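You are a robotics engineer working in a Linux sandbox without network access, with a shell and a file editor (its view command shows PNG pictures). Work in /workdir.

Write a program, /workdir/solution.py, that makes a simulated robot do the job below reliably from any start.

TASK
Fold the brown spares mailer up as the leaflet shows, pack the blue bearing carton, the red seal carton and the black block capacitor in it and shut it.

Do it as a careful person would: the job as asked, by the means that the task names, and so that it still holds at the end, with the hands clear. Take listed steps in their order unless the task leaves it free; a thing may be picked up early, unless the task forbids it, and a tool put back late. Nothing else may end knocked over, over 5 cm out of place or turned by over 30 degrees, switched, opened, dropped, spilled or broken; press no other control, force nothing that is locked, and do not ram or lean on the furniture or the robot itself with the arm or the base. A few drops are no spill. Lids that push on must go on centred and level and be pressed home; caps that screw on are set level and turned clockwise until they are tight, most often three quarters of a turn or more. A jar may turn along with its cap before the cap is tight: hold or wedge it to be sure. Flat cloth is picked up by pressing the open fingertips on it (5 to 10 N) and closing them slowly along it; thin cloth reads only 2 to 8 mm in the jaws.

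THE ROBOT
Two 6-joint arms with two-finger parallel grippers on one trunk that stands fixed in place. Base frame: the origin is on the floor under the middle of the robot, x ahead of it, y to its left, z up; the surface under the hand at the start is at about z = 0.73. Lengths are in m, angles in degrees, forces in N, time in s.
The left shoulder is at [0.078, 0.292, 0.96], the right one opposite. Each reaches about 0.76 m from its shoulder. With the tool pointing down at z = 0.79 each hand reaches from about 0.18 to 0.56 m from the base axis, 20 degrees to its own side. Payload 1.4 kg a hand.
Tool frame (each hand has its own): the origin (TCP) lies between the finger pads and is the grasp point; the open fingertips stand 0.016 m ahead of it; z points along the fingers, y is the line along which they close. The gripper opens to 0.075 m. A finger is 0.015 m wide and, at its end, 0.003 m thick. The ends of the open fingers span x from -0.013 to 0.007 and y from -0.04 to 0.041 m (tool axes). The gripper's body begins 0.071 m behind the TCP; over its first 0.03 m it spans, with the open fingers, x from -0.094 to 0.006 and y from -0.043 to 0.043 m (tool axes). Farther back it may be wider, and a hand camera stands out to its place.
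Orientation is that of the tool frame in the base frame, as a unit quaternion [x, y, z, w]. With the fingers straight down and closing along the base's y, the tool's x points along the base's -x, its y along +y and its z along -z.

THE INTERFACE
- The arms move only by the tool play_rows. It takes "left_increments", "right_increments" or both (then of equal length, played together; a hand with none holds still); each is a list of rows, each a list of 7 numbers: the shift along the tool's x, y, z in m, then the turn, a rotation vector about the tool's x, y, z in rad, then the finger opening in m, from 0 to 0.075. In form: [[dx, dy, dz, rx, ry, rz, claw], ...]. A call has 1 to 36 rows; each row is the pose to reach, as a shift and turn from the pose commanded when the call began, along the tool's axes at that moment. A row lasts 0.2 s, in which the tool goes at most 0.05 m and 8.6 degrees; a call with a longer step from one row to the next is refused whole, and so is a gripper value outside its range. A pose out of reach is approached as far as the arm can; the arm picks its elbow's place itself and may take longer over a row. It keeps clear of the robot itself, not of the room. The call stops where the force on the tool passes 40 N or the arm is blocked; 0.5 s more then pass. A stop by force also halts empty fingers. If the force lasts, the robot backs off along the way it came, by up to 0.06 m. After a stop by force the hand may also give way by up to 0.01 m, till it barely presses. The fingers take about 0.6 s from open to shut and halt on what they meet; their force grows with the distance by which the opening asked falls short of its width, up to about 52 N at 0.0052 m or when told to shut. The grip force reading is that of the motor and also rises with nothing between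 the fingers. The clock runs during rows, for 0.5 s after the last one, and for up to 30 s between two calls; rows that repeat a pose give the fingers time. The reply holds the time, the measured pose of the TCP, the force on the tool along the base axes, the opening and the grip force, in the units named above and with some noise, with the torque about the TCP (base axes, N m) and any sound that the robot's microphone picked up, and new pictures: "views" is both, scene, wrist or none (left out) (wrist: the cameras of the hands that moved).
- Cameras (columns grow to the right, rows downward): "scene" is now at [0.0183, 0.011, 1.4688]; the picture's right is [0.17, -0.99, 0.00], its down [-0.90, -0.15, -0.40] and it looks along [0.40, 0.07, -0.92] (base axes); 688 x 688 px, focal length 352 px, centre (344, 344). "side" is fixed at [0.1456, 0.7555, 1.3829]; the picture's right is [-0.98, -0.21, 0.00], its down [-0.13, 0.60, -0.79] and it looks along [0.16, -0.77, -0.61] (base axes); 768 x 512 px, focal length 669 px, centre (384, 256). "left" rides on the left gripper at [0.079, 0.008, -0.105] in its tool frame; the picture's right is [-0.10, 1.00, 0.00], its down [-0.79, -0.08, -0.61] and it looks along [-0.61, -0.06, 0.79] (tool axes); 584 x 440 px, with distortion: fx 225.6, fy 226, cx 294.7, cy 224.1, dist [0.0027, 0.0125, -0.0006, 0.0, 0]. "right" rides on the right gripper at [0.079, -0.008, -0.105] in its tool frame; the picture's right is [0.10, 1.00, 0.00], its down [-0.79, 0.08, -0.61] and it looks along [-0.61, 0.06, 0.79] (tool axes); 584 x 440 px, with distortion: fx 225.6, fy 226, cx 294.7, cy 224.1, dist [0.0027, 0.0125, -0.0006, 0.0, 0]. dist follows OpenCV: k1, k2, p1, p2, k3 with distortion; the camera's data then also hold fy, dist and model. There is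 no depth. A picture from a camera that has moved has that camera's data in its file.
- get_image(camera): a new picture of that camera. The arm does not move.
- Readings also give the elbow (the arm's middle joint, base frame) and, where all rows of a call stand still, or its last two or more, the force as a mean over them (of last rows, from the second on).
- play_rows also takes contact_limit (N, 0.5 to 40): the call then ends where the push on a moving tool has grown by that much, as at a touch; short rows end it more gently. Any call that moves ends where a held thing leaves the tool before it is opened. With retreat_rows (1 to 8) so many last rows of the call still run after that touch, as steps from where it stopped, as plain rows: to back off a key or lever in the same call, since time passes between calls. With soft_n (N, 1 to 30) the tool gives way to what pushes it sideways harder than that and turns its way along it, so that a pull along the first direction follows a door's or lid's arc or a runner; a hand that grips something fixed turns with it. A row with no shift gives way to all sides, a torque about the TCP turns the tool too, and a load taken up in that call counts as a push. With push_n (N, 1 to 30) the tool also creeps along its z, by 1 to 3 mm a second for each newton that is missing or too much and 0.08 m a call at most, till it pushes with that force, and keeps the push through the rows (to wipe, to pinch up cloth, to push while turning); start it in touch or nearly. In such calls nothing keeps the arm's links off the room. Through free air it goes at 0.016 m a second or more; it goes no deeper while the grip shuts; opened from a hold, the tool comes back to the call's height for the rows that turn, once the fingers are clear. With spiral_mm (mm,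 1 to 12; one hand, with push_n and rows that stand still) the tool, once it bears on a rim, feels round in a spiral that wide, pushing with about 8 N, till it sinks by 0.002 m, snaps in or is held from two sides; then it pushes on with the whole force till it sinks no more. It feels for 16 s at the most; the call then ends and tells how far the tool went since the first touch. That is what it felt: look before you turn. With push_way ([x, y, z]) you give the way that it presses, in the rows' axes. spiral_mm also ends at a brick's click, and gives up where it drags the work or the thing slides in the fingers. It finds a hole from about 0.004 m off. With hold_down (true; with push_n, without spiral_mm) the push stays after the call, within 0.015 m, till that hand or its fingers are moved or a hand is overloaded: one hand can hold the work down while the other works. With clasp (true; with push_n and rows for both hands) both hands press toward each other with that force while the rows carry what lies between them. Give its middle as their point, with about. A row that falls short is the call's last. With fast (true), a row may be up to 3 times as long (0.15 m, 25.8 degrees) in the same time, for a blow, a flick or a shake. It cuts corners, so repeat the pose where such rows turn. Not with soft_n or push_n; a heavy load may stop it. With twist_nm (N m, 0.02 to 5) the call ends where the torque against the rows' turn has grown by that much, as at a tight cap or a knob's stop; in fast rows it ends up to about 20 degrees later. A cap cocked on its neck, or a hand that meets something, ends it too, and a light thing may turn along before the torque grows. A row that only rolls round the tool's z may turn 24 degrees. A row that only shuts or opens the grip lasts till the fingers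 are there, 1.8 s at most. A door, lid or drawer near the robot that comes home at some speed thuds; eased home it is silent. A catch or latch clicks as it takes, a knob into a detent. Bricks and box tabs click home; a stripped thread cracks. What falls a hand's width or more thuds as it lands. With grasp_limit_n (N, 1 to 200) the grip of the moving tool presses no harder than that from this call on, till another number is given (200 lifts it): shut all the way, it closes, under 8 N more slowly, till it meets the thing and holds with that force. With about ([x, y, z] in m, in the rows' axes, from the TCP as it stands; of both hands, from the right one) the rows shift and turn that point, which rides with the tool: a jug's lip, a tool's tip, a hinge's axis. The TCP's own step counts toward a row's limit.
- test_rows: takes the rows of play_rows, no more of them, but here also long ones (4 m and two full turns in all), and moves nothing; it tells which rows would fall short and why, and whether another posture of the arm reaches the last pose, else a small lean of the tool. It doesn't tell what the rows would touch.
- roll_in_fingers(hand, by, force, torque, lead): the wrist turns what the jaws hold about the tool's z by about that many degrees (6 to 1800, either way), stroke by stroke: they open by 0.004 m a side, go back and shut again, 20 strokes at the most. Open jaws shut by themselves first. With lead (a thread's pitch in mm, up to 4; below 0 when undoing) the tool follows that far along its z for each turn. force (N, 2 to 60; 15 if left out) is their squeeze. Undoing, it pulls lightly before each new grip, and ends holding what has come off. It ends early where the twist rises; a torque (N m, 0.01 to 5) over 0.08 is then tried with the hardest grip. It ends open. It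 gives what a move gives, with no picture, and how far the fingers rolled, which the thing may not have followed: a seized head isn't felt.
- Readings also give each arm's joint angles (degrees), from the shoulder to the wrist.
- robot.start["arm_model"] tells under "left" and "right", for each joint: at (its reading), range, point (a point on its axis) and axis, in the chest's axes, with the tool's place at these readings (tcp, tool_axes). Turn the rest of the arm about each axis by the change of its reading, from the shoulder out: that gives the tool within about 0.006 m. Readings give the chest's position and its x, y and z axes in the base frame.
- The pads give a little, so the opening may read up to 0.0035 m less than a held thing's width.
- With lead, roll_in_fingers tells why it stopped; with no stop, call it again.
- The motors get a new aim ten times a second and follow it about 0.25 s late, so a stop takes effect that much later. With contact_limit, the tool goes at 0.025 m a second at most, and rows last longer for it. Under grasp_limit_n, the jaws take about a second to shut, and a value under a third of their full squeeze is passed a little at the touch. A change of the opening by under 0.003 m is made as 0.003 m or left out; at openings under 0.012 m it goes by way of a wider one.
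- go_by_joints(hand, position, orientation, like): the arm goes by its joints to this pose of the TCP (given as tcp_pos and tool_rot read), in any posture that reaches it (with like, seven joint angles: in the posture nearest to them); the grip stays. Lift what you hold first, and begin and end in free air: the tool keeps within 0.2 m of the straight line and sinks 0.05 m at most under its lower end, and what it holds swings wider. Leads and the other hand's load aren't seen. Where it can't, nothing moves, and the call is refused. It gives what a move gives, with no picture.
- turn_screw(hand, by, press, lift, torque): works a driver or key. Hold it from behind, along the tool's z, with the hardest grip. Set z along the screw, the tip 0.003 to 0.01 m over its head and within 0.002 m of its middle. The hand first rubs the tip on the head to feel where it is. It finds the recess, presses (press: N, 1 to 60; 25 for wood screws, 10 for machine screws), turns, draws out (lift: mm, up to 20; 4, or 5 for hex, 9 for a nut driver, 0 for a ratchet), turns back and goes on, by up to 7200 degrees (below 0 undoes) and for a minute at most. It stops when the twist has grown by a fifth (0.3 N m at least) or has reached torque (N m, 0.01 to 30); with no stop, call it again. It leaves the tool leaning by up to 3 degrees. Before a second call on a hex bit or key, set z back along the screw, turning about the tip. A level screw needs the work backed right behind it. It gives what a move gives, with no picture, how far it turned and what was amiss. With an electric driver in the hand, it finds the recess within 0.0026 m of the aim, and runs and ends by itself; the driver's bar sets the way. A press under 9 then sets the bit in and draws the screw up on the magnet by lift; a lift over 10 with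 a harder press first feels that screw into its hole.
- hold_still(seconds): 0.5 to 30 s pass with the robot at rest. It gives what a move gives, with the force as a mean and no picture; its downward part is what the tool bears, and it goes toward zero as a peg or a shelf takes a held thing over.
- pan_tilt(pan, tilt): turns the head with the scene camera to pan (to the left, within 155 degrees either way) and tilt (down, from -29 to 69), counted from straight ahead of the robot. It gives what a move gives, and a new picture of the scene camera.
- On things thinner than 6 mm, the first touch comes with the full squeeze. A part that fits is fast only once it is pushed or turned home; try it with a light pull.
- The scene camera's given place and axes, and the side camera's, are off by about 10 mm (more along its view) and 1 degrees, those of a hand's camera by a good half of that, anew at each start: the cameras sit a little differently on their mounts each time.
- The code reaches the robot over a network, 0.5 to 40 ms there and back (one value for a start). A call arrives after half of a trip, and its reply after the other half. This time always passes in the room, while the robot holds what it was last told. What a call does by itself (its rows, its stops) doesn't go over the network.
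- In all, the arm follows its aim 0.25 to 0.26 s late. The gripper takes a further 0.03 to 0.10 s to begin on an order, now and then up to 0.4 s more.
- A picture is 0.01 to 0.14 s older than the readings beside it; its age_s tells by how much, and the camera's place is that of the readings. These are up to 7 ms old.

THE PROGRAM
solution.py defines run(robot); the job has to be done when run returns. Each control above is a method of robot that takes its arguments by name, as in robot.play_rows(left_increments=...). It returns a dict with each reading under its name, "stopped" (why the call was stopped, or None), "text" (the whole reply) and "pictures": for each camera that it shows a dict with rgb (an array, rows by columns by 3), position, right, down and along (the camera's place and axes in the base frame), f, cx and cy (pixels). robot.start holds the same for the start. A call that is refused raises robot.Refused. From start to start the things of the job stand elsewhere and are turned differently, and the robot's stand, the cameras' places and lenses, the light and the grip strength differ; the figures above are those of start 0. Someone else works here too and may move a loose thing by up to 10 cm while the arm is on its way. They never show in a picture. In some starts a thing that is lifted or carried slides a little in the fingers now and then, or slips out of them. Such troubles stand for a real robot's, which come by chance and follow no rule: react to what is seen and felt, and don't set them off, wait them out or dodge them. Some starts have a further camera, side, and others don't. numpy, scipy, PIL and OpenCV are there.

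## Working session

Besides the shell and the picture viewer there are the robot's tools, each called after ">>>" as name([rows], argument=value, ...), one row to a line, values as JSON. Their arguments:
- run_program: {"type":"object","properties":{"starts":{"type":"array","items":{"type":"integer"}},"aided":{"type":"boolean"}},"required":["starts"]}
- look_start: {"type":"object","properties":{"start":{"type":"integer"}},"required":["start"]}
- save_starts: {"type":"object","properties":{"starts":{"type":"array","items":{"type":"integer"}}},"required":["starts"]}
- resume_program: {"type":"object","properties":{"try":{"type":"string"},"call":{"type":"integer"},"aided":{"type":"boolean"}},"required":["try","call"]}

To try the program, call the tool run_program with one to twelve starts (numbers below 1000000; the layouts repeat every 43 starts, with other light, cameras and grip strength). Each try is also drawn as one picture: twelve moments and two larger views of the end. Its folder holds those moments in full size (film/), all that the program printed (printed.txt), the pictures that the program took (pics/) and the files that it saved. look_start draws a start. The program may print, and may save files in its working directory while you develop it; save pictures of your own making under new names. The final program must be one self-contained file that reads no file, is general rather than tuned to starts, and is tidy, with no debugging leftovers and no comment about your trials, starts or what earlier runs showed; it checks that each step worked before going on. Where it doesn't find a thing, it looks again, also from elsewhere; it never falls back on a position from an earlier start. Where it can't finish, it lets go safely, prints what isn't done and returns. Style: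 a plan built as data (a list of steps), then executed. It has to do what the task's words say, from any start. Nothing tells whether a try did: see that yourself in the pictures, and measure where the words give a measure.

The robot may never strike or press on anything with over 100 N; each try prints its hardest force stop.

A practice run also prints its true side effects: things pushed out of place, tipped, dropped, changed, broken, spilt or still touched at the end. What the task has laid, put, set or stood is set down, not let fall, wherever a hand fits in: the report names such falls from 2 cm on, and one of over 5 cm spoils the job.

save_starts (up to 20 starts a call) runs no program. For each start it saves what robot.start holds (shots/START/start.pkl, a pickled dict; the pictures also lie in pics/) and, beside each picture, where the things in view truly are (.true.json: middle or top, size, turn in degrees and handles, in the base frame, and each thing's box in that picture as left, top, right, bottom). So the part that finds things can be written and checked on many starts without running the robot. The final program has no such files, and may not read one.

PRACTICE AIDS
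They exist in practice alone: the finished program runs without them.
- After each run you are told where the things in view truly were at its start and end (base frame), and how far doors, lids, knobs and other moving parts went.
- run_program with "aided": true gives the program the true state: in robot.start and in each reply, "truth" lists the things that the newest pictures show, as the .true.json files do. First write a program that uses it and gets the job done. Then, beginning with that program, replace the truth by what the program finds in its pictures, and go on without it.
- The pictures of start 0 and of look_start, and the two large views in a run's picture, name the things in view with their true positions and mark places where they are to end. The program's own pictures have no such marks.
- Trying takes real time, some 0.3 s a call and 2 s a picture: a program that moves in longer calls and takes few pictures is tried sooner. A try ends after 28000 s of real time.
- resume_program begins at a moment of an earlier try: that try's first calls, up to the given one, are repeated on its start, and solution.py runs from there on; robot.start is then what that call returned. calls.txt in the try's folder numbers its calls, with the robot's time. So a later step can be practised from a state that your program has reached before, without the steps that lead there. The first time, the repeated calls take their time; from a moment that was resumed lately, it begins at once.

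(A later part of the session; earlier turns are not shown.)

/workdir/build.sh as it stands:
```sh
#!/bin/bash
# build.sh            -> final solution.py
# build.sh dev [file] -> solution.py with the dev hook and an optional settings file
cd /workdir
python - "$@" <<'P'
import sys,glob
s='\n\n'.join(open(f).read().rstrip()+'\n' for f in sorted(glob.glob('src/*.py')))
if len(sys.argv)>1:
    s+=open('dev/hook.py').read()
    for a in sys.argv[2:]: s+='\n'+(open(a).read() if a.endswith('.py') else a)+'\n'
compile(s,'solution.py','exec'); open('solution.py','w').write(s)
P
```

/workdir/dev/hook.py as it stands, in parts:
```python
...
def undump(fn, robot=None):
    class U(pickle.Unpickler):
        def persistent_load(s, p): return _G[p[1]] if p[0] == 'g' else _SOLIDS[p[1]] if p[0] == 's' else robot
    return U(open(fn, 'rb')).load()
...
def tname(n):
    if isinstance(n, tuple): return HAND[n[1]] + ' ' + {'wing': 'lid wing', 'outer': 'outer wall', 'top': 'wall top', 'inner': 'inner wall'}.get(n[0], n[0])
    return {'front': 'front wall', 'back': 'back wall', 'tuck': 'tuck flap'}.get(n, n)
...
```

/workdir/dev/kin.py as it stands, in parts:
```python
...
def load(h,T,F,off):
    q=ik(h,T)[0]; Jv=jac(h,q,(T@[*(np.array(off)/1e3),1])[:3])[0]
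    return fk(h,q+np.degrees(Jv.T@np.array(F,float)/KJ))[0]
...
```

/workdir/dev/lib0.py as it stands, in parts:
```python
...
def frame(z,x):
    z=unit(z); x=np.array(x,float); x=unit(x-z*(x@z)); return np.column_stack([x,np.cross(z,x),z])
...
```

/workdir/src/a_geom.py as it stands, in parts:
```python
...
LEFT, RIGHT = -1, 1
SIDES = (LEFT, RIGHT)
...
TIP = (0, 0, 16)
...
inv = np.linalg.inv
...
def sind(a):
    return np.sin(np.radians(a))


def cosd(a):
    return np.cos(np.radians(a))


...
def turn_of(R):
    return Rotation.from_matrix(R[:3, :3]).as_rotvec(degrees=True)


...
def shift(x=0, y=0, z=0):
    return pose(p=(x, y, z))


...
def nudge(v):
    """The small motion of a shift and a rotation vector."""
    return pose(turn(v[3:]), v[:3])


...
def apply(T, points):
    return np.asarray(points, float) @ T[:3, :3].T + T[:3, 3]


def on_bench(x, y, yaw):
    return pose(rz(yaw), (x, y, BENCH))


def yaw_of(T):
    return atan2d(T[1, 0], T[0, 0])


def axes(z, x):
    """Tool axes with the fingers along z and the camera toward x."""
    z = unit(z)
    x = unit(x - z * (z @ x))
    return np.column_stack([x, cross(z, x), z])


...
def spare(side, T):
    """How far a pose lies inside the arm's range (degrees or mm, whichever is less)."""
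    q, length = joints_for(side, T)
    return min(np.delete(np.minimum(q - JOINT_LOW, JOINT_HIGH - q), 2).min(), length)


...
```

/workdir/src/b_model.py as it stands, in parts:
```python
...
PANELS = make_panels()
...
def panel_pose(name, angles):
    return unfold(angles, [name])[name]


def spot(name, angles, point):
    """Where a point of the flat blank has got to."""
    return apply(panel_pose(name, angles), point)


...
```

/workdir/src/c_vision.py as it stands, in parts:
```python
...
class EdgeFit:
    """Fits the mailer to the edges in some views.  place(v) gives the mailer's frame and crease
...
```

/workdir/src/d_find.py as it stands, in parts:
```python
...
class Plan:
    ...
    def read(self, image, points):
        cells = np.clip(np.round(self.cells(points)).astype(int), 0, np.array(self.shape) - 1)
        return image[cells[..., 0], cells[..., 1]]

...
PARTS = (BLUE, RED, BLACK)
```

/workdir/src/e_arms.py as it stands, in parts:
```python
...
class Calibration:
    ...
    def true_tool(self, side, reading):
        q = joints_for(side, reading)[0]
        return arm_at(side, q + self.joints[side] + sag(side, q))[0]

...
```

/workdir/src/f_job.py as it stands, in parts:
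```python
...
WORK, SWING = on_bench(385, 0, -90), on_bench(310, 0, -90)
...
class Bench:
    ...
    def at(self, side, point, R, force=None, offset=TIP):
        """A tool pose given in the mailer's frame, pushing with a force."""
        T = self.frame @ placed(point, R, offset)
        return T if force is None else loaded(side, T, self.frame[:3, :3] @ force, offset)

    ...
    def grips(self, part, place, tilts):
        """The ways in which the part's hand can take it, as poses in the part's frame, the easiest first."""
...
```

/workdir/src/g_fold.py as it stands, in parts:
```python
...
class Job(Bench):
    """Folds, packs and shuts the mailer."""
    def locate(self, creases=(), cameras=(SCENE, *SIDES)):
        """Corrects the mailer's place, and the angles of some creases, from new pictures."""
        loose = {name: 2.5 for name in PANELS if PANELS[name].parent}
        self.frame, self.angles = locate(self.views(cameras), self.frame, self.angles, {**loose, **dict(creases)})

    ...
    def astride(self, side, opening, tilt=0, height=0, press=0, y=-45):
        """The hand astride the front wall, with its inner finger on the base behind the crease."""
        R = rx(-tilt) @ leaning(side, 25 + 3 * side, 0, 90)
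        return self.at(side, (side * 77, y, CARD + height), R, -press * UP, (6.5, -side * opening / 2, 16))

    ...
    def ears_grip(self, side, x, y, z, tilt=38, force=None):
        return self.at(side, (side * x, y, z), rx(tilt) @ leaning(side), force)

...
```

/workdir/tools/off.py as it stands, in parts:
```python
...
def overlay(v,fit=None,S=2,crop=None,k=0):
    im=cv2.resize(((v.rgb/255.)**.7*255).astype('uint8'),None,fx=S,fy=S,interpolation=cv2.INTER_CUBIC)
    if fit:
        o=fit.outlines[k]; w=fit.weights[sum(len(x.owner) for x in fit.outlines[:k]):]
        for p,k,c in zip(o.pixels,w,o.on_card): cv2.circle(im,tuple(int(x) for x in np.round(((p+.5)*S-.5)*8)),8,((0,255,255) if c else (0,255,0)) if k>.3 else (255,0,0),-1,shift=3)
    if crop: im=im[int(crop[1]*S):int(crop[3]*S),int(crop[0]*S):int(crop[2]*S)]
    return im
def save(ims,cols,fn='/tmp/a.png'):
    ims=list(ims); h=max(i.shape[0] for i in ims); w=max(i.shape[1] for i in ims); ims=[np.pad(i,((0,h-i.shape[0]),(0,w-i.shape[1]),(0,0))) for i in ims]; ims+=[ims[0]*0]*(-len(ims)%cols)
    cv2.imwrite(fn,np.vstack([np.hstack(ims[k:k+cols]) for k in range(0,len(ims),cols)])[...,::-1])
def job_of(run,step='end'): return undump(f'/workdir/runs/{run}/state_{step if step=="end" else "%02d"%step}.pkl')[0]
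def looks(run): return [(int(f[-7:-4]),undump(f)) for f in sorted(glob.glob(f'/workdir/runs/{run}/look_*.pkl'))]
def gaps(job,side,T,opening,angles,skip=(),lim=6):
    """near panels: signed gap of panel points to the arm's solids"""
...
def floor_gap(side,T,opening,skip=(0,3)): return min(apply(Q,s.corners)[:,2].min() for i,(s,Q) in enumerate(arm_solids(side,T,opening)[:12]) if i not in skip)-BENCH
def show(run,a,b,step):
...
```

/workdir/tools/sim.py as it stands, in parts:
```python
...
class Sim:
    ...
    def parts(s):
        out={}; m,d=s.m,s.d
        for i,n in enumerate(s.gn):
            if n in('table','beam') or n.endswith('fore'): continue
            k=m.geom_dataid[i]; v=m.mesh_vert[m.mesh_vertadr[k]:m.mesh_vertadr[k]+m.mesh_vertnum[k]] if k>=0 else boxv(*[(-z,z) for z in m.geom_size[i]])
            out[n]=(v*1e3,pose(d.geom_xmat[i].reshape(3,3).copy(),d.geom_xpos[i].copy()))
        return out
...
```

```bash
cd /workdir; cat src/c_vision.py src/d_find.py
```

```text
# ---------------------------------------------------------------- pictures

class View:
    """A picture, its camera's pose and the bodies that may stand in its way."""

    def __init__(self, picture):
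        self.rgb = cv2.GaussianBlur(np.asarray(picture["rgb"], np.float32), (0, 0), 0.6)
        self.given = pose(np.column_stack([picture[k] for k in ("right", "down", "along")]),
                          np.multiply(picture["position"], 1000))
        self.given[:3, :3] = Rotation.from_matrix(self.given[:3, :3]).as_matrix()
        self.pose = self.given
        self.focal = np.array([picture["f"], picture.get("fy", picture["f"])])
        self.centre = np.array([picture["cx"], picture["cy"]]) - 0.5
        self.dist = np.array(picture.get("dist", np.zeros(5)), float)
        self.blockers = []
        self.bench = self.card = np.zeros(2)

    def project(self, points, camera=None):
        p = apply(inv(self.pose if camera is None else camera), points)
        xy = np.clip(p[:, :2] / np.maximum(p[:, 2:], 1e-3), -3, 3)
        k1, k2, p1, p2, k3 = self.dist
        x, y = xy.T
        r2 = x * x + y * y
        xy = xy * (1 + r2 * (k1 + r2 * (k2 + r2 * k3)))[:, None]
        xy += np.column_stack([2 * p1 * x * y + p2 * (r2 + 2 * x * x), p1 * (r2 + 2 * y * y) + 2 * p2 * x * y])
        return xy * self.focal + self.centre

    def rays(self, pixels):
        xy = cv2.undistortPoints(((np.asarray(pixels, float) - self.centre) / self.focal).reshape(-1, 1, 2),
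                                 np.eye(3), self.dist).reshape(-1, 2)
        return unit(np.column_stack([xy, np.ones(len(xy))])) @ self.pose[:3, :3].T

    def holds(self, pixels, border=3):
        return ((pixels > border) & (pixels < np.array(self.rgb.shape[1::-1]) - 1 - border)).all(-1)

    def colours(self, pixels):
        pixels = np.asarray(pixels, np.float32)
        rows = pixels.reshape(len(pixels), -1, 2)
        return cv2.remap(self.rgb, rows, None, cv2.INTER_LINEAR, borderMode=cv2.BORDER_REPLICATE).reshape(*pixels.shape[:-1], 3)

    def hidden(self, points, margin=6.0):
        """Which points the robot hides, or nearly."""
        eye = self.pose[:3, 3]
        far = norm(points - eye, axis=1)
        rays, near = (points - eye) / far[:, None], np.full(len(points), np.inf)
        for solid, T in self.blockers:
            near = np.minimum(near, solid.hit(T, eye, rays, margin))
        return near < far

    def plan(self, grid):
        """The colours at a grid of points, and which of the points are in sight."""
        pixels = self.project(grid.reshape(-1, 3)).reshape(*grid.shape[:2], 2)
        coarse = grid[1::3, 1::3]
        covered = self.hidden(coarse.reshape(-1, 3)).reshape(coarse.shape[:2])
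        covered = cv2.resize(covered.astype(np.float32), grid.shape[1::-1]) > 0.1
        ahead = (grid - self.pose[:3, 3]) @ self.pose[:3, 2] > 20
        return self.colours(pixels), self.holds(pixels) & ahead & ~covered

    def cardness(self, colours):
        """How much like the mailer's card colours are, from 0 to 1."""
        red, blue = np.moveaxis(hue(colours) - self.card, -1, 0)
        return np.exp(-(np.where(red < 0, red / 0.16, red / 0.3) ** 2 + np.where(blue < 0, blue / 0.26, blue / 0.4) ** 2) ** 2)

    def benchness(self, colours):
        """How much like the bench top colours are, from 0 to 1."""
        red, blue = np.moveaxis(hue(colours) - self.bench, -1, 0)
        return rise(-red, -0.17, -0.05) * rise(blue, -0.16, -0.06)


def rise(values, low, high):
    return np.clip((values - low) / (high - low), 0, 1)


def hue(colours):
    """The logarithms of red over green and of green over blue."""
    logs = np.log(colours + 4)
    return logs[..., :2] - logs[..., 1:]


def first_panel(frame, angles, eye, rays):
    """The distance to the mailer along each ray, and the number of the panel that is met."""
    far = np.array([PANELS[name].solid.hit(frame @ T, eye, rays) for name, T in unfold(angles).items()])
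    return far.min(0), far.argmin(0)


class Outline:
    """The points on the rims of the mailer's panels that a view should show as edges."""

    def __init__(self, view, frame, angles):
        eye, poses = view.pose[:3, 3], unfold(angles)
        owner = np.concatenate([np.full(len(p.rim), i) for i, p in enumerate(PANELS.values())])
        rim = np.concatenate([p.rim for p in PANELS.values()])
        T = np.array([frame @ P for P in poses.values()])[owner]
        local, along, out = (np.einsum("nij,nj->ni", T[:, :3, :3], rim[:, k]) for k in range(3))
        facing = np.einsum("ni,ni->n", unit(eye - local - T[:, :3, 3]), T[:, :3, 2])
        flat = rim[:, 0] + np.sign(facing)[:, None] * UP * CARD / 2
        points = np.einsum("nij,nj->ni", T[:, :3, :3], flat) + T[:, :3, 3]
        pixels = view.project(points)
        normals = unit(view.project(points + along) - pixels) @ np.array([[0, 1], [-1, 0]])
        normals *= np.sign(np.einsum("ni,ni->n", normals, view.project(points + out) - pixels))[:, None]
        keep = np.flatnonzero(view.holds(pixels) & (np.abs(facing) > 0.15) & ((points - eye) @ view.pose[:3, 2] > 30))
        keep = keep[~view.hidden(points[keep])]
        crease = np.zeros(0, bool)
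        if len(keep):
            far = norm(points[keep] - eye, axis=1)
            step = np.maximum(2, 5 * view.focal[0] / far)[:, None] * normals[keep]
            inside, own = first_panel(frame, angles, eye, view.rays(pixels[keep] - step))
            beyond, other = first_panel(frame, angles, eye, view.rays(pixels[keep] + step))
            faces = np.array([(frame @ P)[:3, 2] for P in poses.values()])
            level = np.abs(np.einsum("ni,ni->n", faces[own], faces[other])) > 0.94
            crease = np.isfinite(beyond)
            shown = (own == owner[keep]) & np.isfinite(inside) & ~(crease & (level | (beyond < far - 25)))
            keep, crease = keep[shown], crease[shown]
        self.owner, self.flat, self.pixels, self.normals = owner[keep], flat[keep], pixels[keep], normals[keep]
        self.on_card = crease

    def points(self, poses):
        T = poses[self.owner]
        return np.einsum("nij,nj->ni", T[:, :3, :3], self.flat) + T[:, :3, 3]

    def responses(self, view, reach):
        """Offsets along the normals, and how much like the expected edge the picture is at each."""
        offsets = np.arange(-reach - 2, reach + 2.25, 0.5)
        line = self.pixels[:, None] + offsets[None, :, None] * self.normals[:, None]
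        sideways = (self.normals @ np.array([[0, 1], [-1, 0]]))[:, None]
        colours = sum(view.colours(line + k * sideways) for k in (-1, 0, 1)) / 3
        card, red = view.cardness(colours), colours[..., 0]
        inner, outer = card[:, :-8], card[:, 8:]
        step = (red[:, 2:-6] - red[:, 6:-2]) / (np.maximum(red[:, :-8], red[:, 8:]).max(1, keepdims=True) + 10)
        rim = np.maximum(step, -0.5 * step) * inner * (1 - 0.8 * outer)
        return offsets[4:-4], np.where(self.on_card[:, None], np.abs(step) * inner * outer, rim), np.abs(step)

    def search(self, view, reach):
        """Where the picture has each edge, and how sure that is."""
        offsets, score, slope = self.responses(view, reach)
        peak = (slope[:, 1:-1] >= slope[:, :-2]) & (slope[:, 1:-1] >= slope[:, 2:])
        score = score[:, 1:-1] * peak
        best = (score * np.exp(-0.5 * (offsets[1:-1] / reach) ** 2)).argmax(1)
        rows = np.arange(len(best))
        a, b, c = (slope[rows, best + k] for k in range(3))
        found = offsets[best + 1] + 0.25 * np.clip((c - a) / (2 * b - a - c + 1e-6), -1, 1)
        return self.pixels + found[:, None] * self.normals, np.clip(score[rows, best] / 0.15, 0, 1)


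def gauss_newton(misses, v, weigh):
    """One robust least-squares step; weigh(miss, round) gives the weight of each miss."""
    miss = misses(v)
    slopes = np.column_stack([(misses(v + 0.05 * e) - miss) / 0.05 for e in np.eye(len(v))])
    step = np.zeros(len(v))
    for part in np.linspace(0, 1, 6):
        weights = weigh(miss + slopes @ step, part)
        normal = slopes.T * weights @ slopes
        step = -np.linalg.solve(normal, slopes.T @ (weights * miss))
    return v + step, weights, inv(normal)


class EdgeFit:
    """Fits the mailer to the edges in some views.  place(v) gives the mailer's frame and crease
    angles for the unknowns v, which lie within about `spread` of zero."""

    def __init__(self, views, place, spread, reaches):
        self.v, count = np.zeros(len(spread)), len(spread)
        for reach in reaches:
            self.outlines = [Outline(view, *place(self.v)) for view in views]
            seen = [(view, outline, *outline.search(view, reach))
                    for view, outline in zip(views, self.outlines) if len(outline.owner)]
            sure = np.concatenate([[]] + [s[3] for s in seen])

            def misses(v):
                frame, angles = place(v)
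                poses = np.array([frame @ P for P in unfold(angles).values()])
                return np.concatenate([v / spread] + [((view.project(outline.points(poses)) - found) * outline.normals).sum(1)
                                                      for view, outline, found, _ in seen])

            def weigh(miss, part):
                return np.r_[np.ones(count), sure / (1 + (miss[count:] * 4 ** part / reach) ** 2) ** 2]

            self.v, weights, self.covariance = gauss_newton(misses, self.v, weigh)
        self.weights, self.owner = weights[count:], np.concatenate([o.owner for o in self.outlines])
        self.support = self.weights.sum()
        self.share = self.support / max(len(self.weights), 1)
        self.frame, self.angles = place(self.v)


def locate(views, frame, angles, creases):
    """The mailer's frame and crease angles as the views show them; creases tells how far each may be off."""
    def place(v):
        return frame @ nudge((v[0], v[1], 0, 0, 0, v[2])), {**angles, **{name: angles[name] + d for name, d in zip(creases, v[3:])}}

    fit = EdgeFit(views, place, (8, 8, 3, *creases.values()), (12, 9, 6, 4, 4))
    return fit.frame, fit.angles
# ---------------------------------------------------------------- finding things on the bench

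class Plan:
    """A level grid over the bench: rows go along x, columns along y."""

    def __init__(self, xs, ys, step, height=0.0):
        self.step, self.origin = step, np.array([xs[0], ys[0]])
        self.x, self.y = np.meshgrid(np.arange(*xs, step), np.arange(*ys, step), indexing="ij")
        self.grid, self.shape = np.stack([self.x, self.y, np.full(self.x.shape, BENCH + height)], -1), self.x.shape

    def cells(self, points):
        return (np.asarray(points)[..., :2] - self.origin) / self.step

    def mask(self, polygons, grown=0):
        mask = np.zeros(self.shape, np.uint8)
        for polygon in polygons:
            cv2.fillConvexPoly(mask, np.round(self.cells(polygon)[:, ::-1] * 16).astype(np.int32), 1, shift=4)
        return self.distance(mask) <= grown

    def distance(self, mask):
        return np.minimum(cv2.distanceTransform((mask == 0).astype(np.uint8), cv2.DIST_L2, 5), 1e4) * self.step

    def read(self, image, points):
        cells = np.clip(np.round(self.cells(points)).astype(int), 0, np.array(self.shape) - 1)
        return image[cells[..., 0], cells[..., 1]]

    def match(self, thing, ground, shown, polygons, ring):
        """How much the inside of a shape looks like the thing and a ring round it like the ground."""
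        half = (np.abs(np.vstack(polygons)[:, :2]).max() + ring) // self.step + 1
        stamp = Plan(*[(-half * self.step, (half + 0.5) * self.step)] * 2, self.step)
        inside = stamp.mask(polygons)

        def mean(like, kernel):
            kernel = (kernel / kernel.sum()).astype(np.float32)
            total, weight = (cv2.filter2D(image.astype(np.float32), -1, kernel, borderType=cv2.BORDER_CONSTANT)
                             for image in (like * shown, shown))
            return total / np.maximum(weight, 0.75)

        return mean(thing, inside) + mean(ground, stamp.mask(polygons, ring) & ~inside) - 1

    def best(self, thing, ground, shown, shape_at, yaws, ring, allowed=True):
        """The score and pose of the best match of a shape that may be turned by any of the yaws."""
        found = []
        for yaw in yaws:
            scores = np.where(allowed, self.match(thing, ground, shown, shape_at(yaw), ring), -1)
            found.append((scores.max(), on_bench(self.x.flat[scores.argmax()], self.y.flat[scores.argmax()], yaw)))
        return max(found, key=lambda pair: pair[0])


def whole_bench(step, height=0.0):
    return Plan((40, 860), (-620, 640), step, height)


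def footprint(frame):
    return [apply(frame, np.pad(panel.outline, ((0, 0), (0, 1)))) for panel in PANELS.values()]


def greenest(hues):
    """The middle of the greenest cluster of hues, which is the bench's."""
    return np.median(hues[np.abs(hues[:, 0] - np.percentile(hues[:, 0], 18)) < 0.09], axis=0)


def guess_hues(view):
    """The hues of bench and card, roughly, before it is known where the blank lies."""
    colours, shown = view.plan(Plan((330, 600), (-320, 450), 6).grid)
    bench = greenest(hue(colours[shown] if shown.sum() > 50 else colours.reshape(-1, 3)))
    return bench, bench + (0.35, 0.16)


def measure_hues(views, frame):
    """The hues of bench and card in views of a flat blank whose place is known."""
    plan = Plan(*[(c - 300, c + 300) for c in frame[:2, 3]], 6)
    outside = plan.distance(plan.mask(footprint(frame)))
    inside = plan.distance(outside > 0) > 10
    looks = [view.plan(plan.grid) for view in views]
    around, card = (np.vstack([hue(colours[shown & where]) for colours, shown in looks])
                    for where in ((outside > 15) & (outside < 70), inside))
    return greenest(around), np.median(card, axis=0)


def find_blank(view):
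    """Where the flat blank lies, or None."""
    plan = whole_bench(5, CARD)
    colours, shown = view.plan(plan.grid)
    like = view.cardness(colours)
    _, frame = plan.best(like, 1 - like, shown, lambda yaw: footprint(pose(rz(yaw))), range(-180, 180, 5), 25)
    camera, fit = sight_blank(view, frame)
    if fit.share < 0.4 or fit.support < 30:
        return None
    return on_bench(*fit.frame[:2, 3], yaw_of(fit.frame))


def sight_blank(view, frame, search=0):
    """The camera pose from which a flat blank at `frame` would look as it does in the view."""
    camera, outline = view.pose, Outline(view, frame, {})
    if search and len(outline.owner):
        moves = np.mgrid[-search:search + 1:4, -search:search + 1:4].reshape(2, -1).T
        inside, outside = (view.cardness(view.colours(outline.pixels + way * outline.normals + moves[:, None])) for way in (-6, 6))
        right, down = np.degrees(moves[(inside - outside).mean(1).argmax()] / view.focal) * 0.8
        camera = camera @ nudge((0, 0, 0, down, -right, 0))
    fit = EdgeFit([view], lambda v: (view.pose @ inv(camera @ nudge(v)) @ frame, {}), (12, 12, 12, 3, 3, 3),
                  (20, 16, 12, 8, 5, 4, 3) if search else (8, 5, 4, 3, 3))
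    return camera @ nudge(fit.v), fit


class Part:
    """One of the things to pack: its size (it is held across the first), and its place in the box."""

    def __init__(self, name, side, size, slot, lean, likeness):
        self.name, self.side, self.size, self.slot, self.lean, self.likeness = name, side, size, slot, lean, likeness
        self.solid = Solid(block((-size[0] / 2, size[0] / 2), (-size[1] / 2, size[1] / 2), (0, size[2])))
        self.period = 90 if size[0] == size[1] else 180
        self.span = size[0] + 24

    def footprint(self, frame):
        return apply(frame, self.solid.corners[[0, 2, 6, 4]])

    def shadow(self, frame, eye):
        """The outline in the plane of its top that the part has for a camera."""
        corners, top = apply(frame, self.solid.corners), frame[2, 3] + self.size[2]
        flat = (eye + (corners - eye) * ((top - eye[2]) / (corners[:, 2:] - eye[2])))[:, :2]
        return flat[ConvexHull(flat).vertices]

    def match(self, view, plan, around, yaws, allowed):
        colours, shown = view.plan(plan.grid)
        like = self.likeness(*np.moveaxis(hue(colours) - view.bench, -1, 0))
        ground = np.maximum(view.benchness(colours), 0.7 * view.cardness(colours))
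        return plan.best(like, ground, shown, lambda yaw: [self.shadow(around @ pose(rz(yaw)), view.pose[:3, 3]) - around[:2, 3]],
                         yaws, 9, allowed)

    def find_near(self, view, frame, radius, step):
        """The score and pose of the part within a radius of where it is thought to be."""
        x, y = frame[:2, 3]
        half = radius + 60
        plan = Plan((x - half, x + half), (y - half, y + half), step, self.size[2])
        near = np.hypot(plan.x - x, plan.y - y) <= radius
        return self.match(view, plan, on_bench(x, y, 0), np.arange(0, self.period, 2.5 * step), near)

    def find(self, view):
        """The score and pose of the part anywhere within its hand's reach."""
        plan = whole_bench(4, self.size[2] / 2)
        within = norm((plan.grid - shoulder(self.side))[..., :2], axis=-1) < 730
        _, frame = self.match(view, plan, on_bench(*view.pose[:2, 3], 0), range(0, self.period, 30), within)
        return self.find_near(view, frame, 14, 2)


def greyness(red, blue):
    return rise(-np.hypot(red - 0.15, blue + 0.17), -0.17, -0.09)


def blueness(red, blue):
    return np.maximum(rise(-blue, 0.25, 0.38), 0.3 * greyness(red, blue))


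def redness(red, blue):
    return np.maximum(rise(red, 0.25, 0.4) * rise(0.1 * red - blue, 0, 0.1), 0.3 * greyness(red, blue))


BLUE = Part("blue bearing carton", LEFT, (44, 44, 17), -44, 7, blueness)
RED = Part("red seal carton", LEFT, (38, 38, 20), 6, 0, redness)
BLACK = Part("black block capacitor", RIGHT, (32, 48, 19), 50, -7, greyness)
PARTS = (BLUE, RED, BLACK)
```

```bash
cd /workdir; ls runs | tail -12; cat runs/077_start31/printed.txt | tail -12; python - <<'P'
exec(open('/workdir/tools/off.py').read())
print(undump('/workdir/runs/077_start31/state_28.pkl')[1])
P
./build.sh dev "NOTES=lambda i: i==28" "VERBOSE=lambda i: True" "RESUME=('077_start31',28)"
```

```text
071_start31
072_start31
073_start31
074_start31
075_start31
076_start31
077_start31
078_start31
079_start0
079_start12
079_start29
079_start5
22 [354] hold the lid: 389,2,-90/380,2,-90 tL88/81 iL90/98
   [366] over: tuck164  l28.5[0,-3,2] r2.3[-1,2,3]
23 [363] fold the tuck flap: 389,2,-90/380,2,-90 tuck86/84 tL90/81
   [374] pinched: wL172  l6.1[0,0,2] r2.3[-1,1,3]
24 [370] fold the left wing: 
25 [374] let the lid go: 
   [380] pinched: wR172  l6.1[-2,1,1] r5.3[4,1,7]
26 [376] fold the right wing: 
   [382] forward: lid41  l6.1[-2,1,1] r4.9[4,0,7]
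27 [380] crease the lid: 395,7,-89/386,5,-89 lid15 tuck86/84 wL102/103 tL94/81 wR97/99
FAILED at 28 shut the lid [387]: Failed('the robot refused a move (row 17 steps farther than a row can; nothing moved)')
   395,7,-89/386,5,-89 lid15 tuck86/84 wL102/103 tL94/81 wR97/99
387
```

>>> resume_program(try="077_start31", call=387, aided=true)

```text
start 31: the program ran to its end; ended at 511 s after 10 calls; force stops 0; side effects: pk mailer front is still touched; picture: runs/080_start31/film.png
truly, at the start (base frame, m): brown spares mailer middle [0.39, 0.012, 0.731], turned 73.0 degrees; blue bearing carton middle [0.295, 0.384, 0.738], turned 135.0 degrees; brown spares mailer inside top [0.386, 0.014, 0.733], turned 73.0 degrees; red seal carton middle [0.305, 0.294, 0.74], turned -173.0 degrees; black block capacitor middle [0.391, -0.312, 0.739], turned 51.0 degrees; brown spares mailer left back ear middle [0.279, -0.071, 0.731], turned to 0.0 degrees (shut 90.0, open 0.0); brown spares mailer left outer wall middle [0.353, -0.107, 0.731], turned to -0.0 degrees (shut 90.0, open 0.0); brown spares mailer left wall top middle [0.343, -0.14, 0.731], turned to -0.0 degrees (shut 90.0, open 0.0); brown spares mailer left inner wall middle [0.333, -0.173, 0.731], turned to -0.0 degrees (shut 90.0, open 0.0); brown spares mailer left lid wing middle [0.202, -0.04, 0.731], turned to 0.0 degrees (shut 90.0, open 0.0); brown spares mailer left front ear middle [0.435, -0.119, 0.731], turned to -0.0 degrees (shut 90.0, open 0.0); brown spares mailer back wall middle [0.31, 0.037, 0.731], turned to -0.0 degrees (shut 90.0, open 0.0); brown spares mailer lid middle [0.233, 0.061, 0.731], turned to -0.0 degrees (shut 90.0, open 0.0); brown spares mailer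 front wall middle [0.469, -0.012, 0.731], turned to 0.0 degrees (shut 90.0, open 0.0); brown spares mailer right lid wing middle [0.264, 0.161, 0.731], turned to 0.0 degrees (shut 90.0, open 0.0); brown spares mailer right back ear middle [0.345, 0.144, 0.731], turned to 0.0 degrees (shut 90.0, open 0.0)
truly, at the end (base frame, m): 
truly, parts that move: brown spares mailer left back ear turns from 90 (shut) to 0 (open) degrees: 0 at the start, 0 to 0 on the way, 0 at the end; brown spares mailer left outer wall turns from 90 (shut) to 0 (open) degrees: -0 at the start, -0 to -0 on the way, -0 at the end; brown spares mailer left wall top turns from 90 (shut) to 0 (open) degrees: -0 at the start, -0 to -0 on the way, -0 at the end; brown spares mailer left inner wall turns from 90 (shut) to 0 (open) degrees: -0 at the start, -0 to -0 on the way, -0 at the end; brown spares mailer left lid wing turns from 90 (shut) to 0 (open) degrees: 0 at the start, 0 to 0 on the way, 0 at the end; brown spares mailer left front ear turns from 90 (shut) to 0 (open) degrees: -0 at the start, -0 to -0 on the way, -0 at the end; brown spares mailer back wall turns from 90 (shut) to 0 (open) degrees: -0 at the start, -0 to -0 on the way, -0 at the end; brown spares mailer lid turns from 90 (shut) to 0 (open) degrees: -0 at the start, -0 to -0 on the way, -0 at the end
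   [388] REACH left  row 2 (row 2: the arm would meet the other arm; short by 0.006 m and 3.0 degrees)
   [389] REACH left  row 1 (row 1: the arm would meet the other arm; short by 0.01 m and 7.0 degrees)
   [390] entering:  l58.5[0,0,1] r45.2[1,0,0]
   [391] REACH left  row 1 (row 1: the arm would meet the other arm; short by 0.009 m and 4.0 degrees)
   [392] down:  l43.3[-1,1,0] r45.2[1,0,1]
   [393] REACH left  row 1 (row 1: the arm would meet the other arm; short by 0.004 m and 2.0 degrees)
FAILED at 28 shut the lid [393]: Failed('the robot refused a move (row 1 steps farther than a row can; nothing moved)')
   395,7,-89 lid15 tuck86 wL102 wR97
```

```bash
cd /workdir; cat runs/079_start5/printed.txt | cut -c1-200 | sed -n 1,60p; python - <<'P'
exec(open('/workdir/tools/off.py').read())
j=job_of('079_start29',7)
for s in SIDES:
    A=j.astride(s,75,0,0);B=j.astride(s,75,0,0,16)
    print(s,j.frame[:3,:3].T@(apply(B,TIP)-apply(A,TIP)), turn_of(inv(A)@B))
show('079_start5',184,200,15)
P
```

```text
7 [96] raise the front wall: 354,-1,-88/356,-16,-91 front1/0 feR6/0
9 [132] raise the back wall: 382,-3,-91/384,-19,-94 back57/60 lid2/0
14 [178] fold the left front ear: 382,-3,-92/385,-19,-94 back49/49 feL81/87 beL91/86
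join the left ears: the back wall did not come upright
join the left ears: the back wall did not come upright
join the left ears: the back wall did not come upright
15 [184] join the left ears: 383,-2,-92/385,-19,-94 back70/68
-1 [-14.1 -18.9  -7. ] [ 3.7  2.9 -2.5]
1 [ 17.1 -21.1  -8.7] [-3.6  3.9  3.6]
185 l[-93,50,44] o50.0 g0 F[0,0,0] 
186 l[-93,50,43] o2.2 g54 F[-1,-1,0] 
187 l[-88,20,30] o2.2 g54 F[-2,-1,14] 
188 l[-89,20,29] o30.3 g0 F[0,1,5] 
189 l[-89,18,34] o33.3 g0 F[0,1,1] 
191 l[-92,24,30] o14.1 g0 F[1,0,2] 
192 l[-92,25,30] o2.2 g54 F[-1,0,7] 
193 l[-91,25,30] o2.6 g13 F[0,0,6] 
194 l[-92,25,20] o3.0 g10 F[-1,-2,22] 
195 l[-90,28,25] o3.0 g10 F[1,3,0] 
196 l[-90,27,25] o2.2 g54 F[0,2,1] 
200 l[-91,28,25] o3.0 g4 F[0,2,1] 
```

```bash
cd /workdir; python - <<'P'
exec(open('/workdir/tools/off.py').read())
for n,L in looks('079_start5'):
    if 184<=n<=235:
        f,a=locate(L['views'],L['frame'],L['angles'],{**{k:2.5 for k in PANELS if PANELS[k].parent},**L['creases']})
        t=L['truth']; 
        print(n,len(L['views']),np.round(L['frame'][:2,3]),round(yaw_of(L['frame'])),'->',np.round(f[:2,3]),round(yaw_of(f)),'back',round(L['angles']['back']),round(a['back']),{k[2:]:v['now'] for k,v in t.items() if k in('m back wall','m front wall','m left back ear','m left front ear')}, t.get('m',{}).get('centre'))
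show('079_start5',200,235,15)
show('079_start12',0,0,15)
P
grep -n "join" runs/079_start12/printed.txt runs/077_start31/printed.txt
```

```text
184 3 [384.  -0.] -91 -> [382.  -3.] -92 back 48 49 {'left back ear': 85.7, 'back wall': 48.9, 'left front ear': 87.4, 'front wall': 88.1} [0.385, -0.019, 0.731]
190 1 [382.  -3.] -92 -> [388.  -0.] -90 back 68 72 {'left back ear': 85.8, 'back wall': 68.1, 'left front ear': 70.1, 'front wall': 88.1} [0.385, -0.019, 0.732]
199 3 [388.  -0.] -90 -> [382.  -2.] -92 back 88 70 {'left back ear': 91.4, 'back wall': 68.2, 'left front ear': 85.2, 'front wall': 88.2} [0.385, -0.018, 0.732]
209 1 [382.  -2.] -92 -> [388.  -0.] -90 back 68 73 {'left back ear': 85.8, 'back wall': 68.1, 'left front ear': 68.9, 'front wall': 88.1} [0.385, -0.019, 0.732]
218 3 [388.  -0.] -90 -> [383.  -2.] -92 back 88 70 {'left back ear': 91.7, 'back wall': 67.8, 'left front ear': 84.9, 'front wall': 88.2} [0.385, -0.018, 0.732]
228 1 [383.  -2.] -92 -> [389.  -1.] -90 back 68 73 {'left back ear': 85.8, 'back wall': 68.4, 'left front ear': 69.1, 'front wall': 88.1} [0.386, -0.019, 0.732]
200 l[-91,28,25] o3.0 g4 F[0,2,1] 
201 l[-91,27,24] o41.1 g0 F[0,0,1] 
202 l[-88,-27,113] o41.1 g0 F[1,1,-1] 
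203 l[-270,-120,200] o41.1 g0 F[0,0,-1] 
204 l[-94,37,41] o51.1 g0 F[-1,-1,1] 
205 l[-94,37,41] o2.2 g54 F[-1,0,0] 
206 l[-89,21,31] o2.2 g54 F[-2,-1,14] 
207 l[-91,21,28] o30.3 g0 F[0,1,4] 
208 l[-90,17,34] o33.3 g0 F[0,-1,2] 
210 l[-91,25,30] o14.1 g0 F[0,0,3] 
211 l[-91,25,30] o2.2 g54 F[-2,-1,7] 
212 l[-90,25,30] o2.6 g14 F[-2,-1,4] 
213 l[-91,25,21] o3.0 g10 F[-2,-4,24] 
214 l[-90,28,25] o2.6 g9 F[0,2,-2] 
215 l[-90,28,26] o2.2 g54 F[0,1,-2] 
219 l[-91,28,26] o3.0 g4 F[0,1,0] 
220 l[-91,28,26] o41.1 g0 F[0,0,-1] 
221 l[-88,-28,112] o41.1 g0 F[-1,0,0] 
222 l[-269,-121,200] o41.1 g0 F[-1,0,-1] 
223 l[-94,38,40] o51.1 g0 F[-1,-2,0] 
224 l[-93,38,40] o2.2 g54 F[-1,-1,0] 
225 l[-88,21,30] o2.2 g54 F[-2,-2,16] 
226 l[-90,21,28] o30.3 g0 F[-1,1,4] 
227 l[-90,18,34] o33.3 g0 F[0,-1,1] 
229 l[-90,26,30] o14.1 g0 F[-1,1,4] 
230 l[-91,26,30] o1.9 g54 F[-1,-2,3] 
231 l[-90,25,30] o2.6 g13 F[0,1,4] 
232 l[-91,26,21] o3.0 g9 F[-2,-3,23] 
233 l[-90,29,25] o2.6 g9 F[1,0,0] 
234 l[-90,29,25] o2.2 g54 F[1,2,0] 
runs/079_start12/printed.txt:9:15 [215] join the left ears: 383,0,-90/386,-18,-93 back92/87
runs/077_start31/printed.txt:6:15 [208] join the left ears: 376,-4,-89/373,-5,-89 back86/86
```

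```bash
cd /workdir; python - <<'P'
exec(open('/workdir/tools/off.py').read())
L=dict(looks('079_start5'))
ims=[overlay(L[190]['views'][0],S=1.5,crop=(100,100,500,440)), overlay(L[199]['views'][1],S=1.5,crop=(100,100,500,440))]
save(ims,2)
P
```

```text
(no output)
```

View /tmp/a.png

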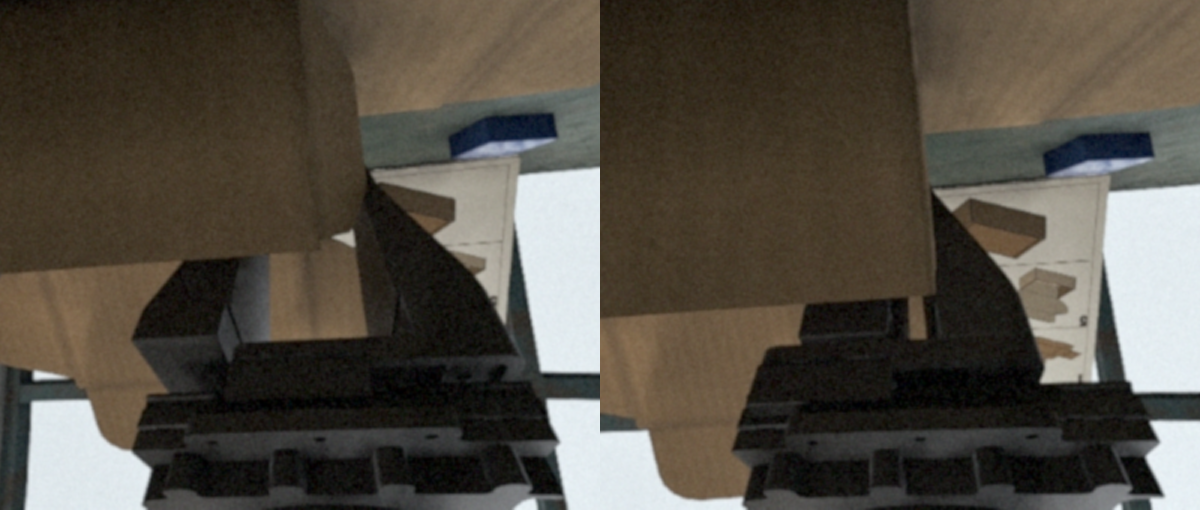

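```bash
cd /workdir; python - <<'P'
exec(open('/workdir/tools/off.py').read())
def tr(L):
    A=dict(L['angles'])
    for n in PANELS:
        if 'm '+tname(n) in L['truth']: A[n]=L['truth']['m '+tname(n)]['now']
    return A
ims=[]
for run,lo,hi in (('079_start5',184,199),('079_start12',215,232),('077_start31',208,226)):
    j=job_of(run,15)
    for n,L in looks(run):
        if lo<n<=hi:
            v=[v for v in L['views'] if v.camera==LEFT][0]; A=tr(L); F=j.frame
            tip=apply(j.arms.calibration.true_tool(LEFT,v.reading),TIP); t0=apply(inv(F),tip)
            f3=EdgeFit([v],lambda x:(F@nudge((x[0],x[1],0,0,0,x[2])),A),(8,8,3),(12,9,6,4,4))
            f6=EdgeFit([v],lambda x:(F@shift(*t0)@nudge(x)@shift(*-t0),A),(8,8,5,2,2,3),(12,9,6,4,4))
            print(run,n,len(L['views']),'nom',t0,'3dof',apply(inv(f3.frame),tip),round(f3.share,2),'6dof',apply(inv(f6.frame),tip),f6.v[3:],round(f6.share,2),round(f6.support),np.sqrt(np.diag(f6.covariance))[:3]*1)
            if len(L['views'])==1: ims.append(overlay(v,f6,S=1))
save(ims,3)
P
```

```text
079_start5 190 1 nom [-89.2  17.6  33.7] 3dof [-87.6  14.5  33.7] 0.32 6dof [-88.   16.6  32. ] [ 0.2 -0.9  0.7] 0.37 42 [0.1 0.2 0.1]
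079_start5 199 3 nom [-90.1  27.5  24.8] 3dof [-87.7  24.9  24.8] 0.29 6dof [-88.9  26.8  22.8] [ 0.2 -0.9  0.6] 0.51 41 [0.1 0.1 0.1]
079_start12 221 1 nom [-90.3  14.3  29.3] 3dof [-89.3  12.5  29.3] 0.32 6dof [-90.2  14.1  28.1] [ 0.4 -0.6  0.8] 0.41 48 [0.2 0.2 0.1]
079_start12 230 3 nom [-90.4   8.1  10.7] 3dof [-90.    7.6  10.7] 0.44 6dof [-90.5   9.4   9.3] [-0.  -0.6  0.8] 0.61 47 [0.2 0.5 0.2]
077_start31 215 1 nom [-90.9  12.9  30.3] 3dof [-91.1  11.5  30.3] 0.31 6dof [-92.5  12.3  29.4] [ 0.3 -0.3  1.5] 0.38 42 [0.2 0.2 0.2]
```

View /tmp/a.png

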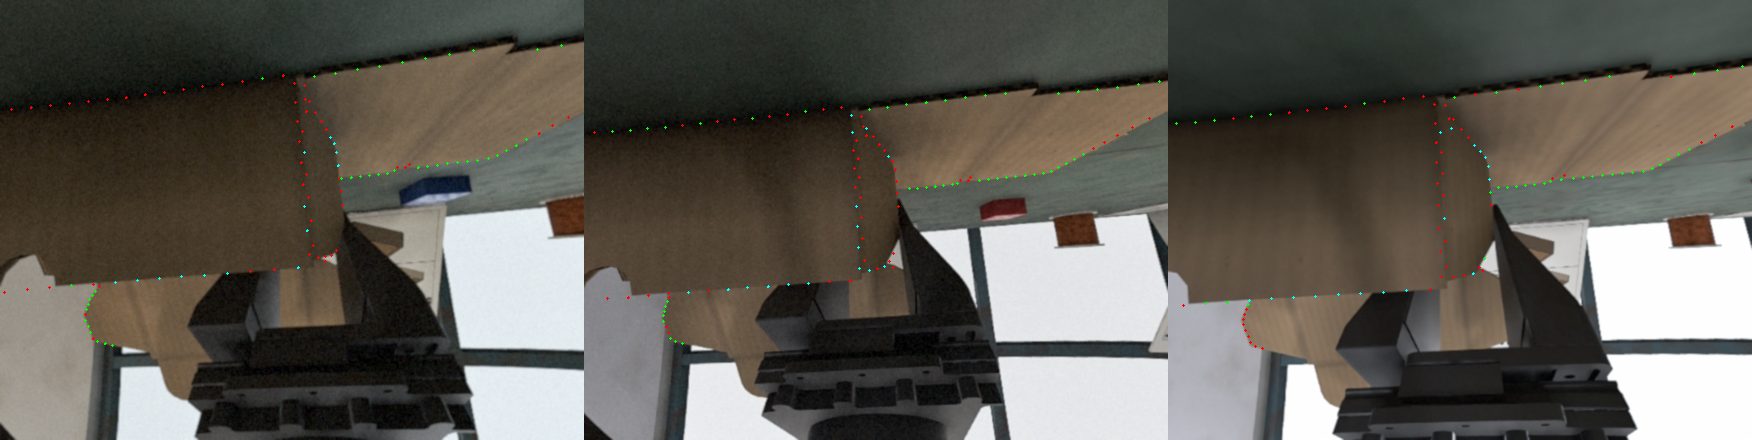

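```bash
cd /workdir; python - <<'P'
exec(open('/workdir/tools/off.py').read())
for run,lo,hi in (('079_start12',215,232),('077_start31',208,226)):
    for n,L in looks(run):
        if lo<=n<=hi: print(n,{k[2:]:v['now'] for k,v in L['truth'].items() if k in('m back wall','m front wall','m left back ear','m left front ear')})
    show(run,lo,hi,15)
j=job_of('079_start12',15); j.frame=WORK
print('clearances')
for a,t in ((68,45),(68,52),(68,56),(80,46),(93,39),(93,36)):
    _,y,z=spot('back',{'back':a},(0,61.5,39)); T=j.ears_grip(LEFT,90,y,z,t)
    A={'front':89,'back':a,('back ear',-1):90,('front ear',-1):90,('back ear',1):86,('front ear',1):86}
    print(a,t,round(y),round(z),'floor',round(floor_gap(LEFT,T,3)),gaps(j,LEFT,T,3,A,lim=12),round(spare(LEFT,T)))
for wall,pt,t in ((49,(118,81.6),38),(94,(118,81.6),38),(49,(113,86),36),(94,(113,86),36),(94,(113,86),32)):
    P=panel_pose(("back ear", -1), {"back": wall, ("back ear", -1): 90});side=-1
    z, x = P[:3, :3] @ (-side * sind(t), -cosd(t), 0), P[:3, :3] @ (side * cosd(t), -sind(t), 0)
    T=j.at(side, apply(P, (side * pt[0], pt[1], 0)), axes(z, x))
    A={'front':89,'back':wall,('back ear',-1):90,('front ear',-1):90}
    print(wall,pt,t,'floor',round(floor_gap(LEFT,T,3)),gaps(j,LEFT,T,3,A,lim=16),round(spare(LEFT,T)))
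P
```

```text
215 {'back wall': 47.8, 'left front ear': 88.2, 'front wall': 88.5, 'left back ear': 87.1}
221 {'back wall': 66.9, 'left front ear': 72.1, 'front wall': 88.5, 'left back ear': 87.1}
230 {'back wall': 87.4, 'left front ear': 90.7, 'front wall': 88.5, 'left back ear': 90.4}
216 l[-93,52,43] o49.9 g0 F[0,0,2] 
217 l[-93,51,43] o2.0 g57 F[0,-2,1] 
218 l[-90,20,31] o2.0 g57 F[-2,-8,21] 
219 l[-91,21,28] o30.2 g0 F[0,1,4] 
220 l[-90,14,29] o33.1 g0 F[0,0,0] 
222 l[-90,18,25] o14.2 g0 F[0,0,0] 
223 l[-91,19,25] o2.0 g57 F[0,0,-1] 
224 l[-91,19,25] o2.6 g14 F[0,-1,3] 
225 l[-91,7,8] o2.9 g11 F[-1,-3,13] 
226 l[-90,8,11] o2.9 g11 F[1,0,0] 
227 l[-90,8,11] o2.3 g57 F[1,1,0] 
231 r[60,-51,30] o2.3 g57 F[0,1,8] 
232 r[64,-55,28] o40.3 g0 F[0,0,0] 
215 {'front wall': 87.8, 'left front ear': 69.0, 'left back ear': 85.5, 'back wall': 68.6}
209 l[-93,50,44] o49.8 g0 F[-1,-1,0] 
210 l[-91,50,43] o2.3 g50 F[0,-2,0] 
211 l[-87,20,30] o2.3 g50 F[2,3,8] 
213 l[-89,19,27] o30.0 g0 F[-1,1,4] 
214 l[-91,13,30] o33.1 g0 F[0,0,0] 
216 l[-90,17,26] o14.1 g0 F[-1,0,0] 
217 l[-89,17,26] o2.3 g50 F[0,1,0] 
218 l[-90,17,26] o2.7 g12 F[0,0,0] 
220 l[-90,8,10] o2.7 g13 F[0,-2,12] 
222 l[-88,7,12] o2.7 g13 F[0,0,1] 
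224 l[-89,8,12] o2.3 g50 F[0,1,0] 
clearances
68 45 19 25 floor 36 {'front': (12, 6), 'feL': (0, 4), 'beL': (0, 3)} 61
68 52 19 25 floor 17 {'front': (5, 6), 'feL': (0, 3), 'beL': (0, 3)} 55
68 56 19 25 floor 6 {'front': (-1, 2), 'feL': (0, 3), 'beL': (0, 3)} 47
80 46 15 18 floor 26 {'base': (7, 0), 'front': (5, 6), 'feL': (0, 4), 'beL': (0, 3), 'oL': (7, 0)} 60
93 39 12 9 floor 25 {'base': (1, 3), 'front': (4, 6), 'lid': (3, 2), 'feL': (0, 3), 'beL': (0, 3), 'wL': (3, 2), 'oL': (1, 3)} 65
93 36 12 9 floor 26 {'base': (2, 3), 'front': (9, 6), 'lid': (-2, 2), 'tuck': (8, 10), 'feL': (0, 3), 'beL': (0, 3), 'wL': (-2, 5), 'oL': (2, 3)} 67
49 (118, 81.6) 38 floor 67 {'lid': (-3, 2), 'tuck': (5, 6), 'beL': (0, 0), 'wL': (-3, 5)} 27
94 (118, 81.6) 38 floor 44 {'lid': (-3, 2), 'tuck': (5, 6), 'feL': (0, 1), 'beL': (0, 0), 'wL': (-3, 5), 'oL': (16, 0)} 63
49 (113, 86) 36 floor 66 {'back': (15, 0), 'lid': (-9, 2), 'tuck': (-5, 6), 'beL': (0, 3), 'wL': (-10, 5)} 22
94 (113, 86) 36 floor 50 {'back': (15, 0), 'lid': (-9, 2), 'tuck': (-5, 6), 'feL': (7, 3), 'beL': (0, 0), 'wL': (-10, 5)} 65
94 (113, 86) 32 floor 51 {'back': (13, 0), 'lid': (-12, 2), 'tuck': (-11, 6), 'feL': (9, 0), 'beL': (0, 3), 'wL': (-12, 5)} 67
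```

```bash
cd /workdir; cat > /tmp/parts.py <<'P'
exec(open('/workdir/tools/off.py').read())
class R: pass
def bench_of(s):
    r=R(); r.start=pickle.load(open(f'/workdir/shots/{s}/start.pkl','rb')); j=Job(r); T={}
    for f in glob.glob(f'/workdir/shots/{s}/**/*.true.json',recursive=True):
        d=json.load(open(f)); d=d if isinstance(d,list) else d.get('things',d)
        for t in d: T[t['name']]=t
    return j,T
P
python - <<'P'
exec(open('/tmp/parts.py').read())
j,T=bench_of(0); print(T['blue bearing carton'],[k for k in T if 'mailer' not in k])
for s in range(43):
    j,T=bench_of(s); o=f'{s:2d} '
    for p in PARTS:
        if p.name in T:
            t=T[p.name]; c=t.get('centre',t.get('middle')); j.places[p]=on_bench(c[0]*1e3,c[1]*1e3,t['yaw'])
    for p,P in j.places.items():
        ok=[t for t in (30,15,0,38,45,52,-10,-20) if next(j.grips(p,P,[t]),None) is not None]
        if 30 not in ok or P[0,3]<260: o+=f'{p.name[:4]}({P[0,3]:.0f},{P[1,3]:.0f},{yaw_of(P):.0f}){ok} '
    if len(j.places)<3 or len(o)>3: print(o.replace(', ',','),len(j.places))
P
```

```text
{'name': 'blue bearing carton', 'centre': [0.213, 0.225, 0.738], 'size': [0.044, 0.044, 0.017], 'yaw': -56.0, 'tilt': 0, 'foot_top_z': [0.73, 0.747], 'box': [309, 34, 355, 91]} ['blue bearing carton', 'red seal carton', 'black block capacitor']
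 0 blue(213,225,-56)[] blac(219,-125,-113)[]  3
 4 red (694,228,86)[38,45,52]  3
 5 blac(304,-255,109)[0,-10,-20]  3
 8 red (711,324,-41)[]  3
12 blue(243,119,60)[0,38,45,52,-10,-20]  3
14 blue(268,365,-29)[15,0,-10,-20]  3
15 blue(668,12,7)[52]  3
18 blue(721,392,-114)[52]  3
20 blue(234,340,145)[-20]  3
21 blac(236,-428,103)[-20]  3
24 blac(307,-237,-66)[15,0,-10,-20]  3
34 blac(273,-291,-48)[0,-10,-20]  3
35 blue(688,344,25)[38,45,52] blac(634,-219,-169)[]  3
36 blue(650,131,47)[38,45]  3
39 red (685,38,64)[52]  3
```

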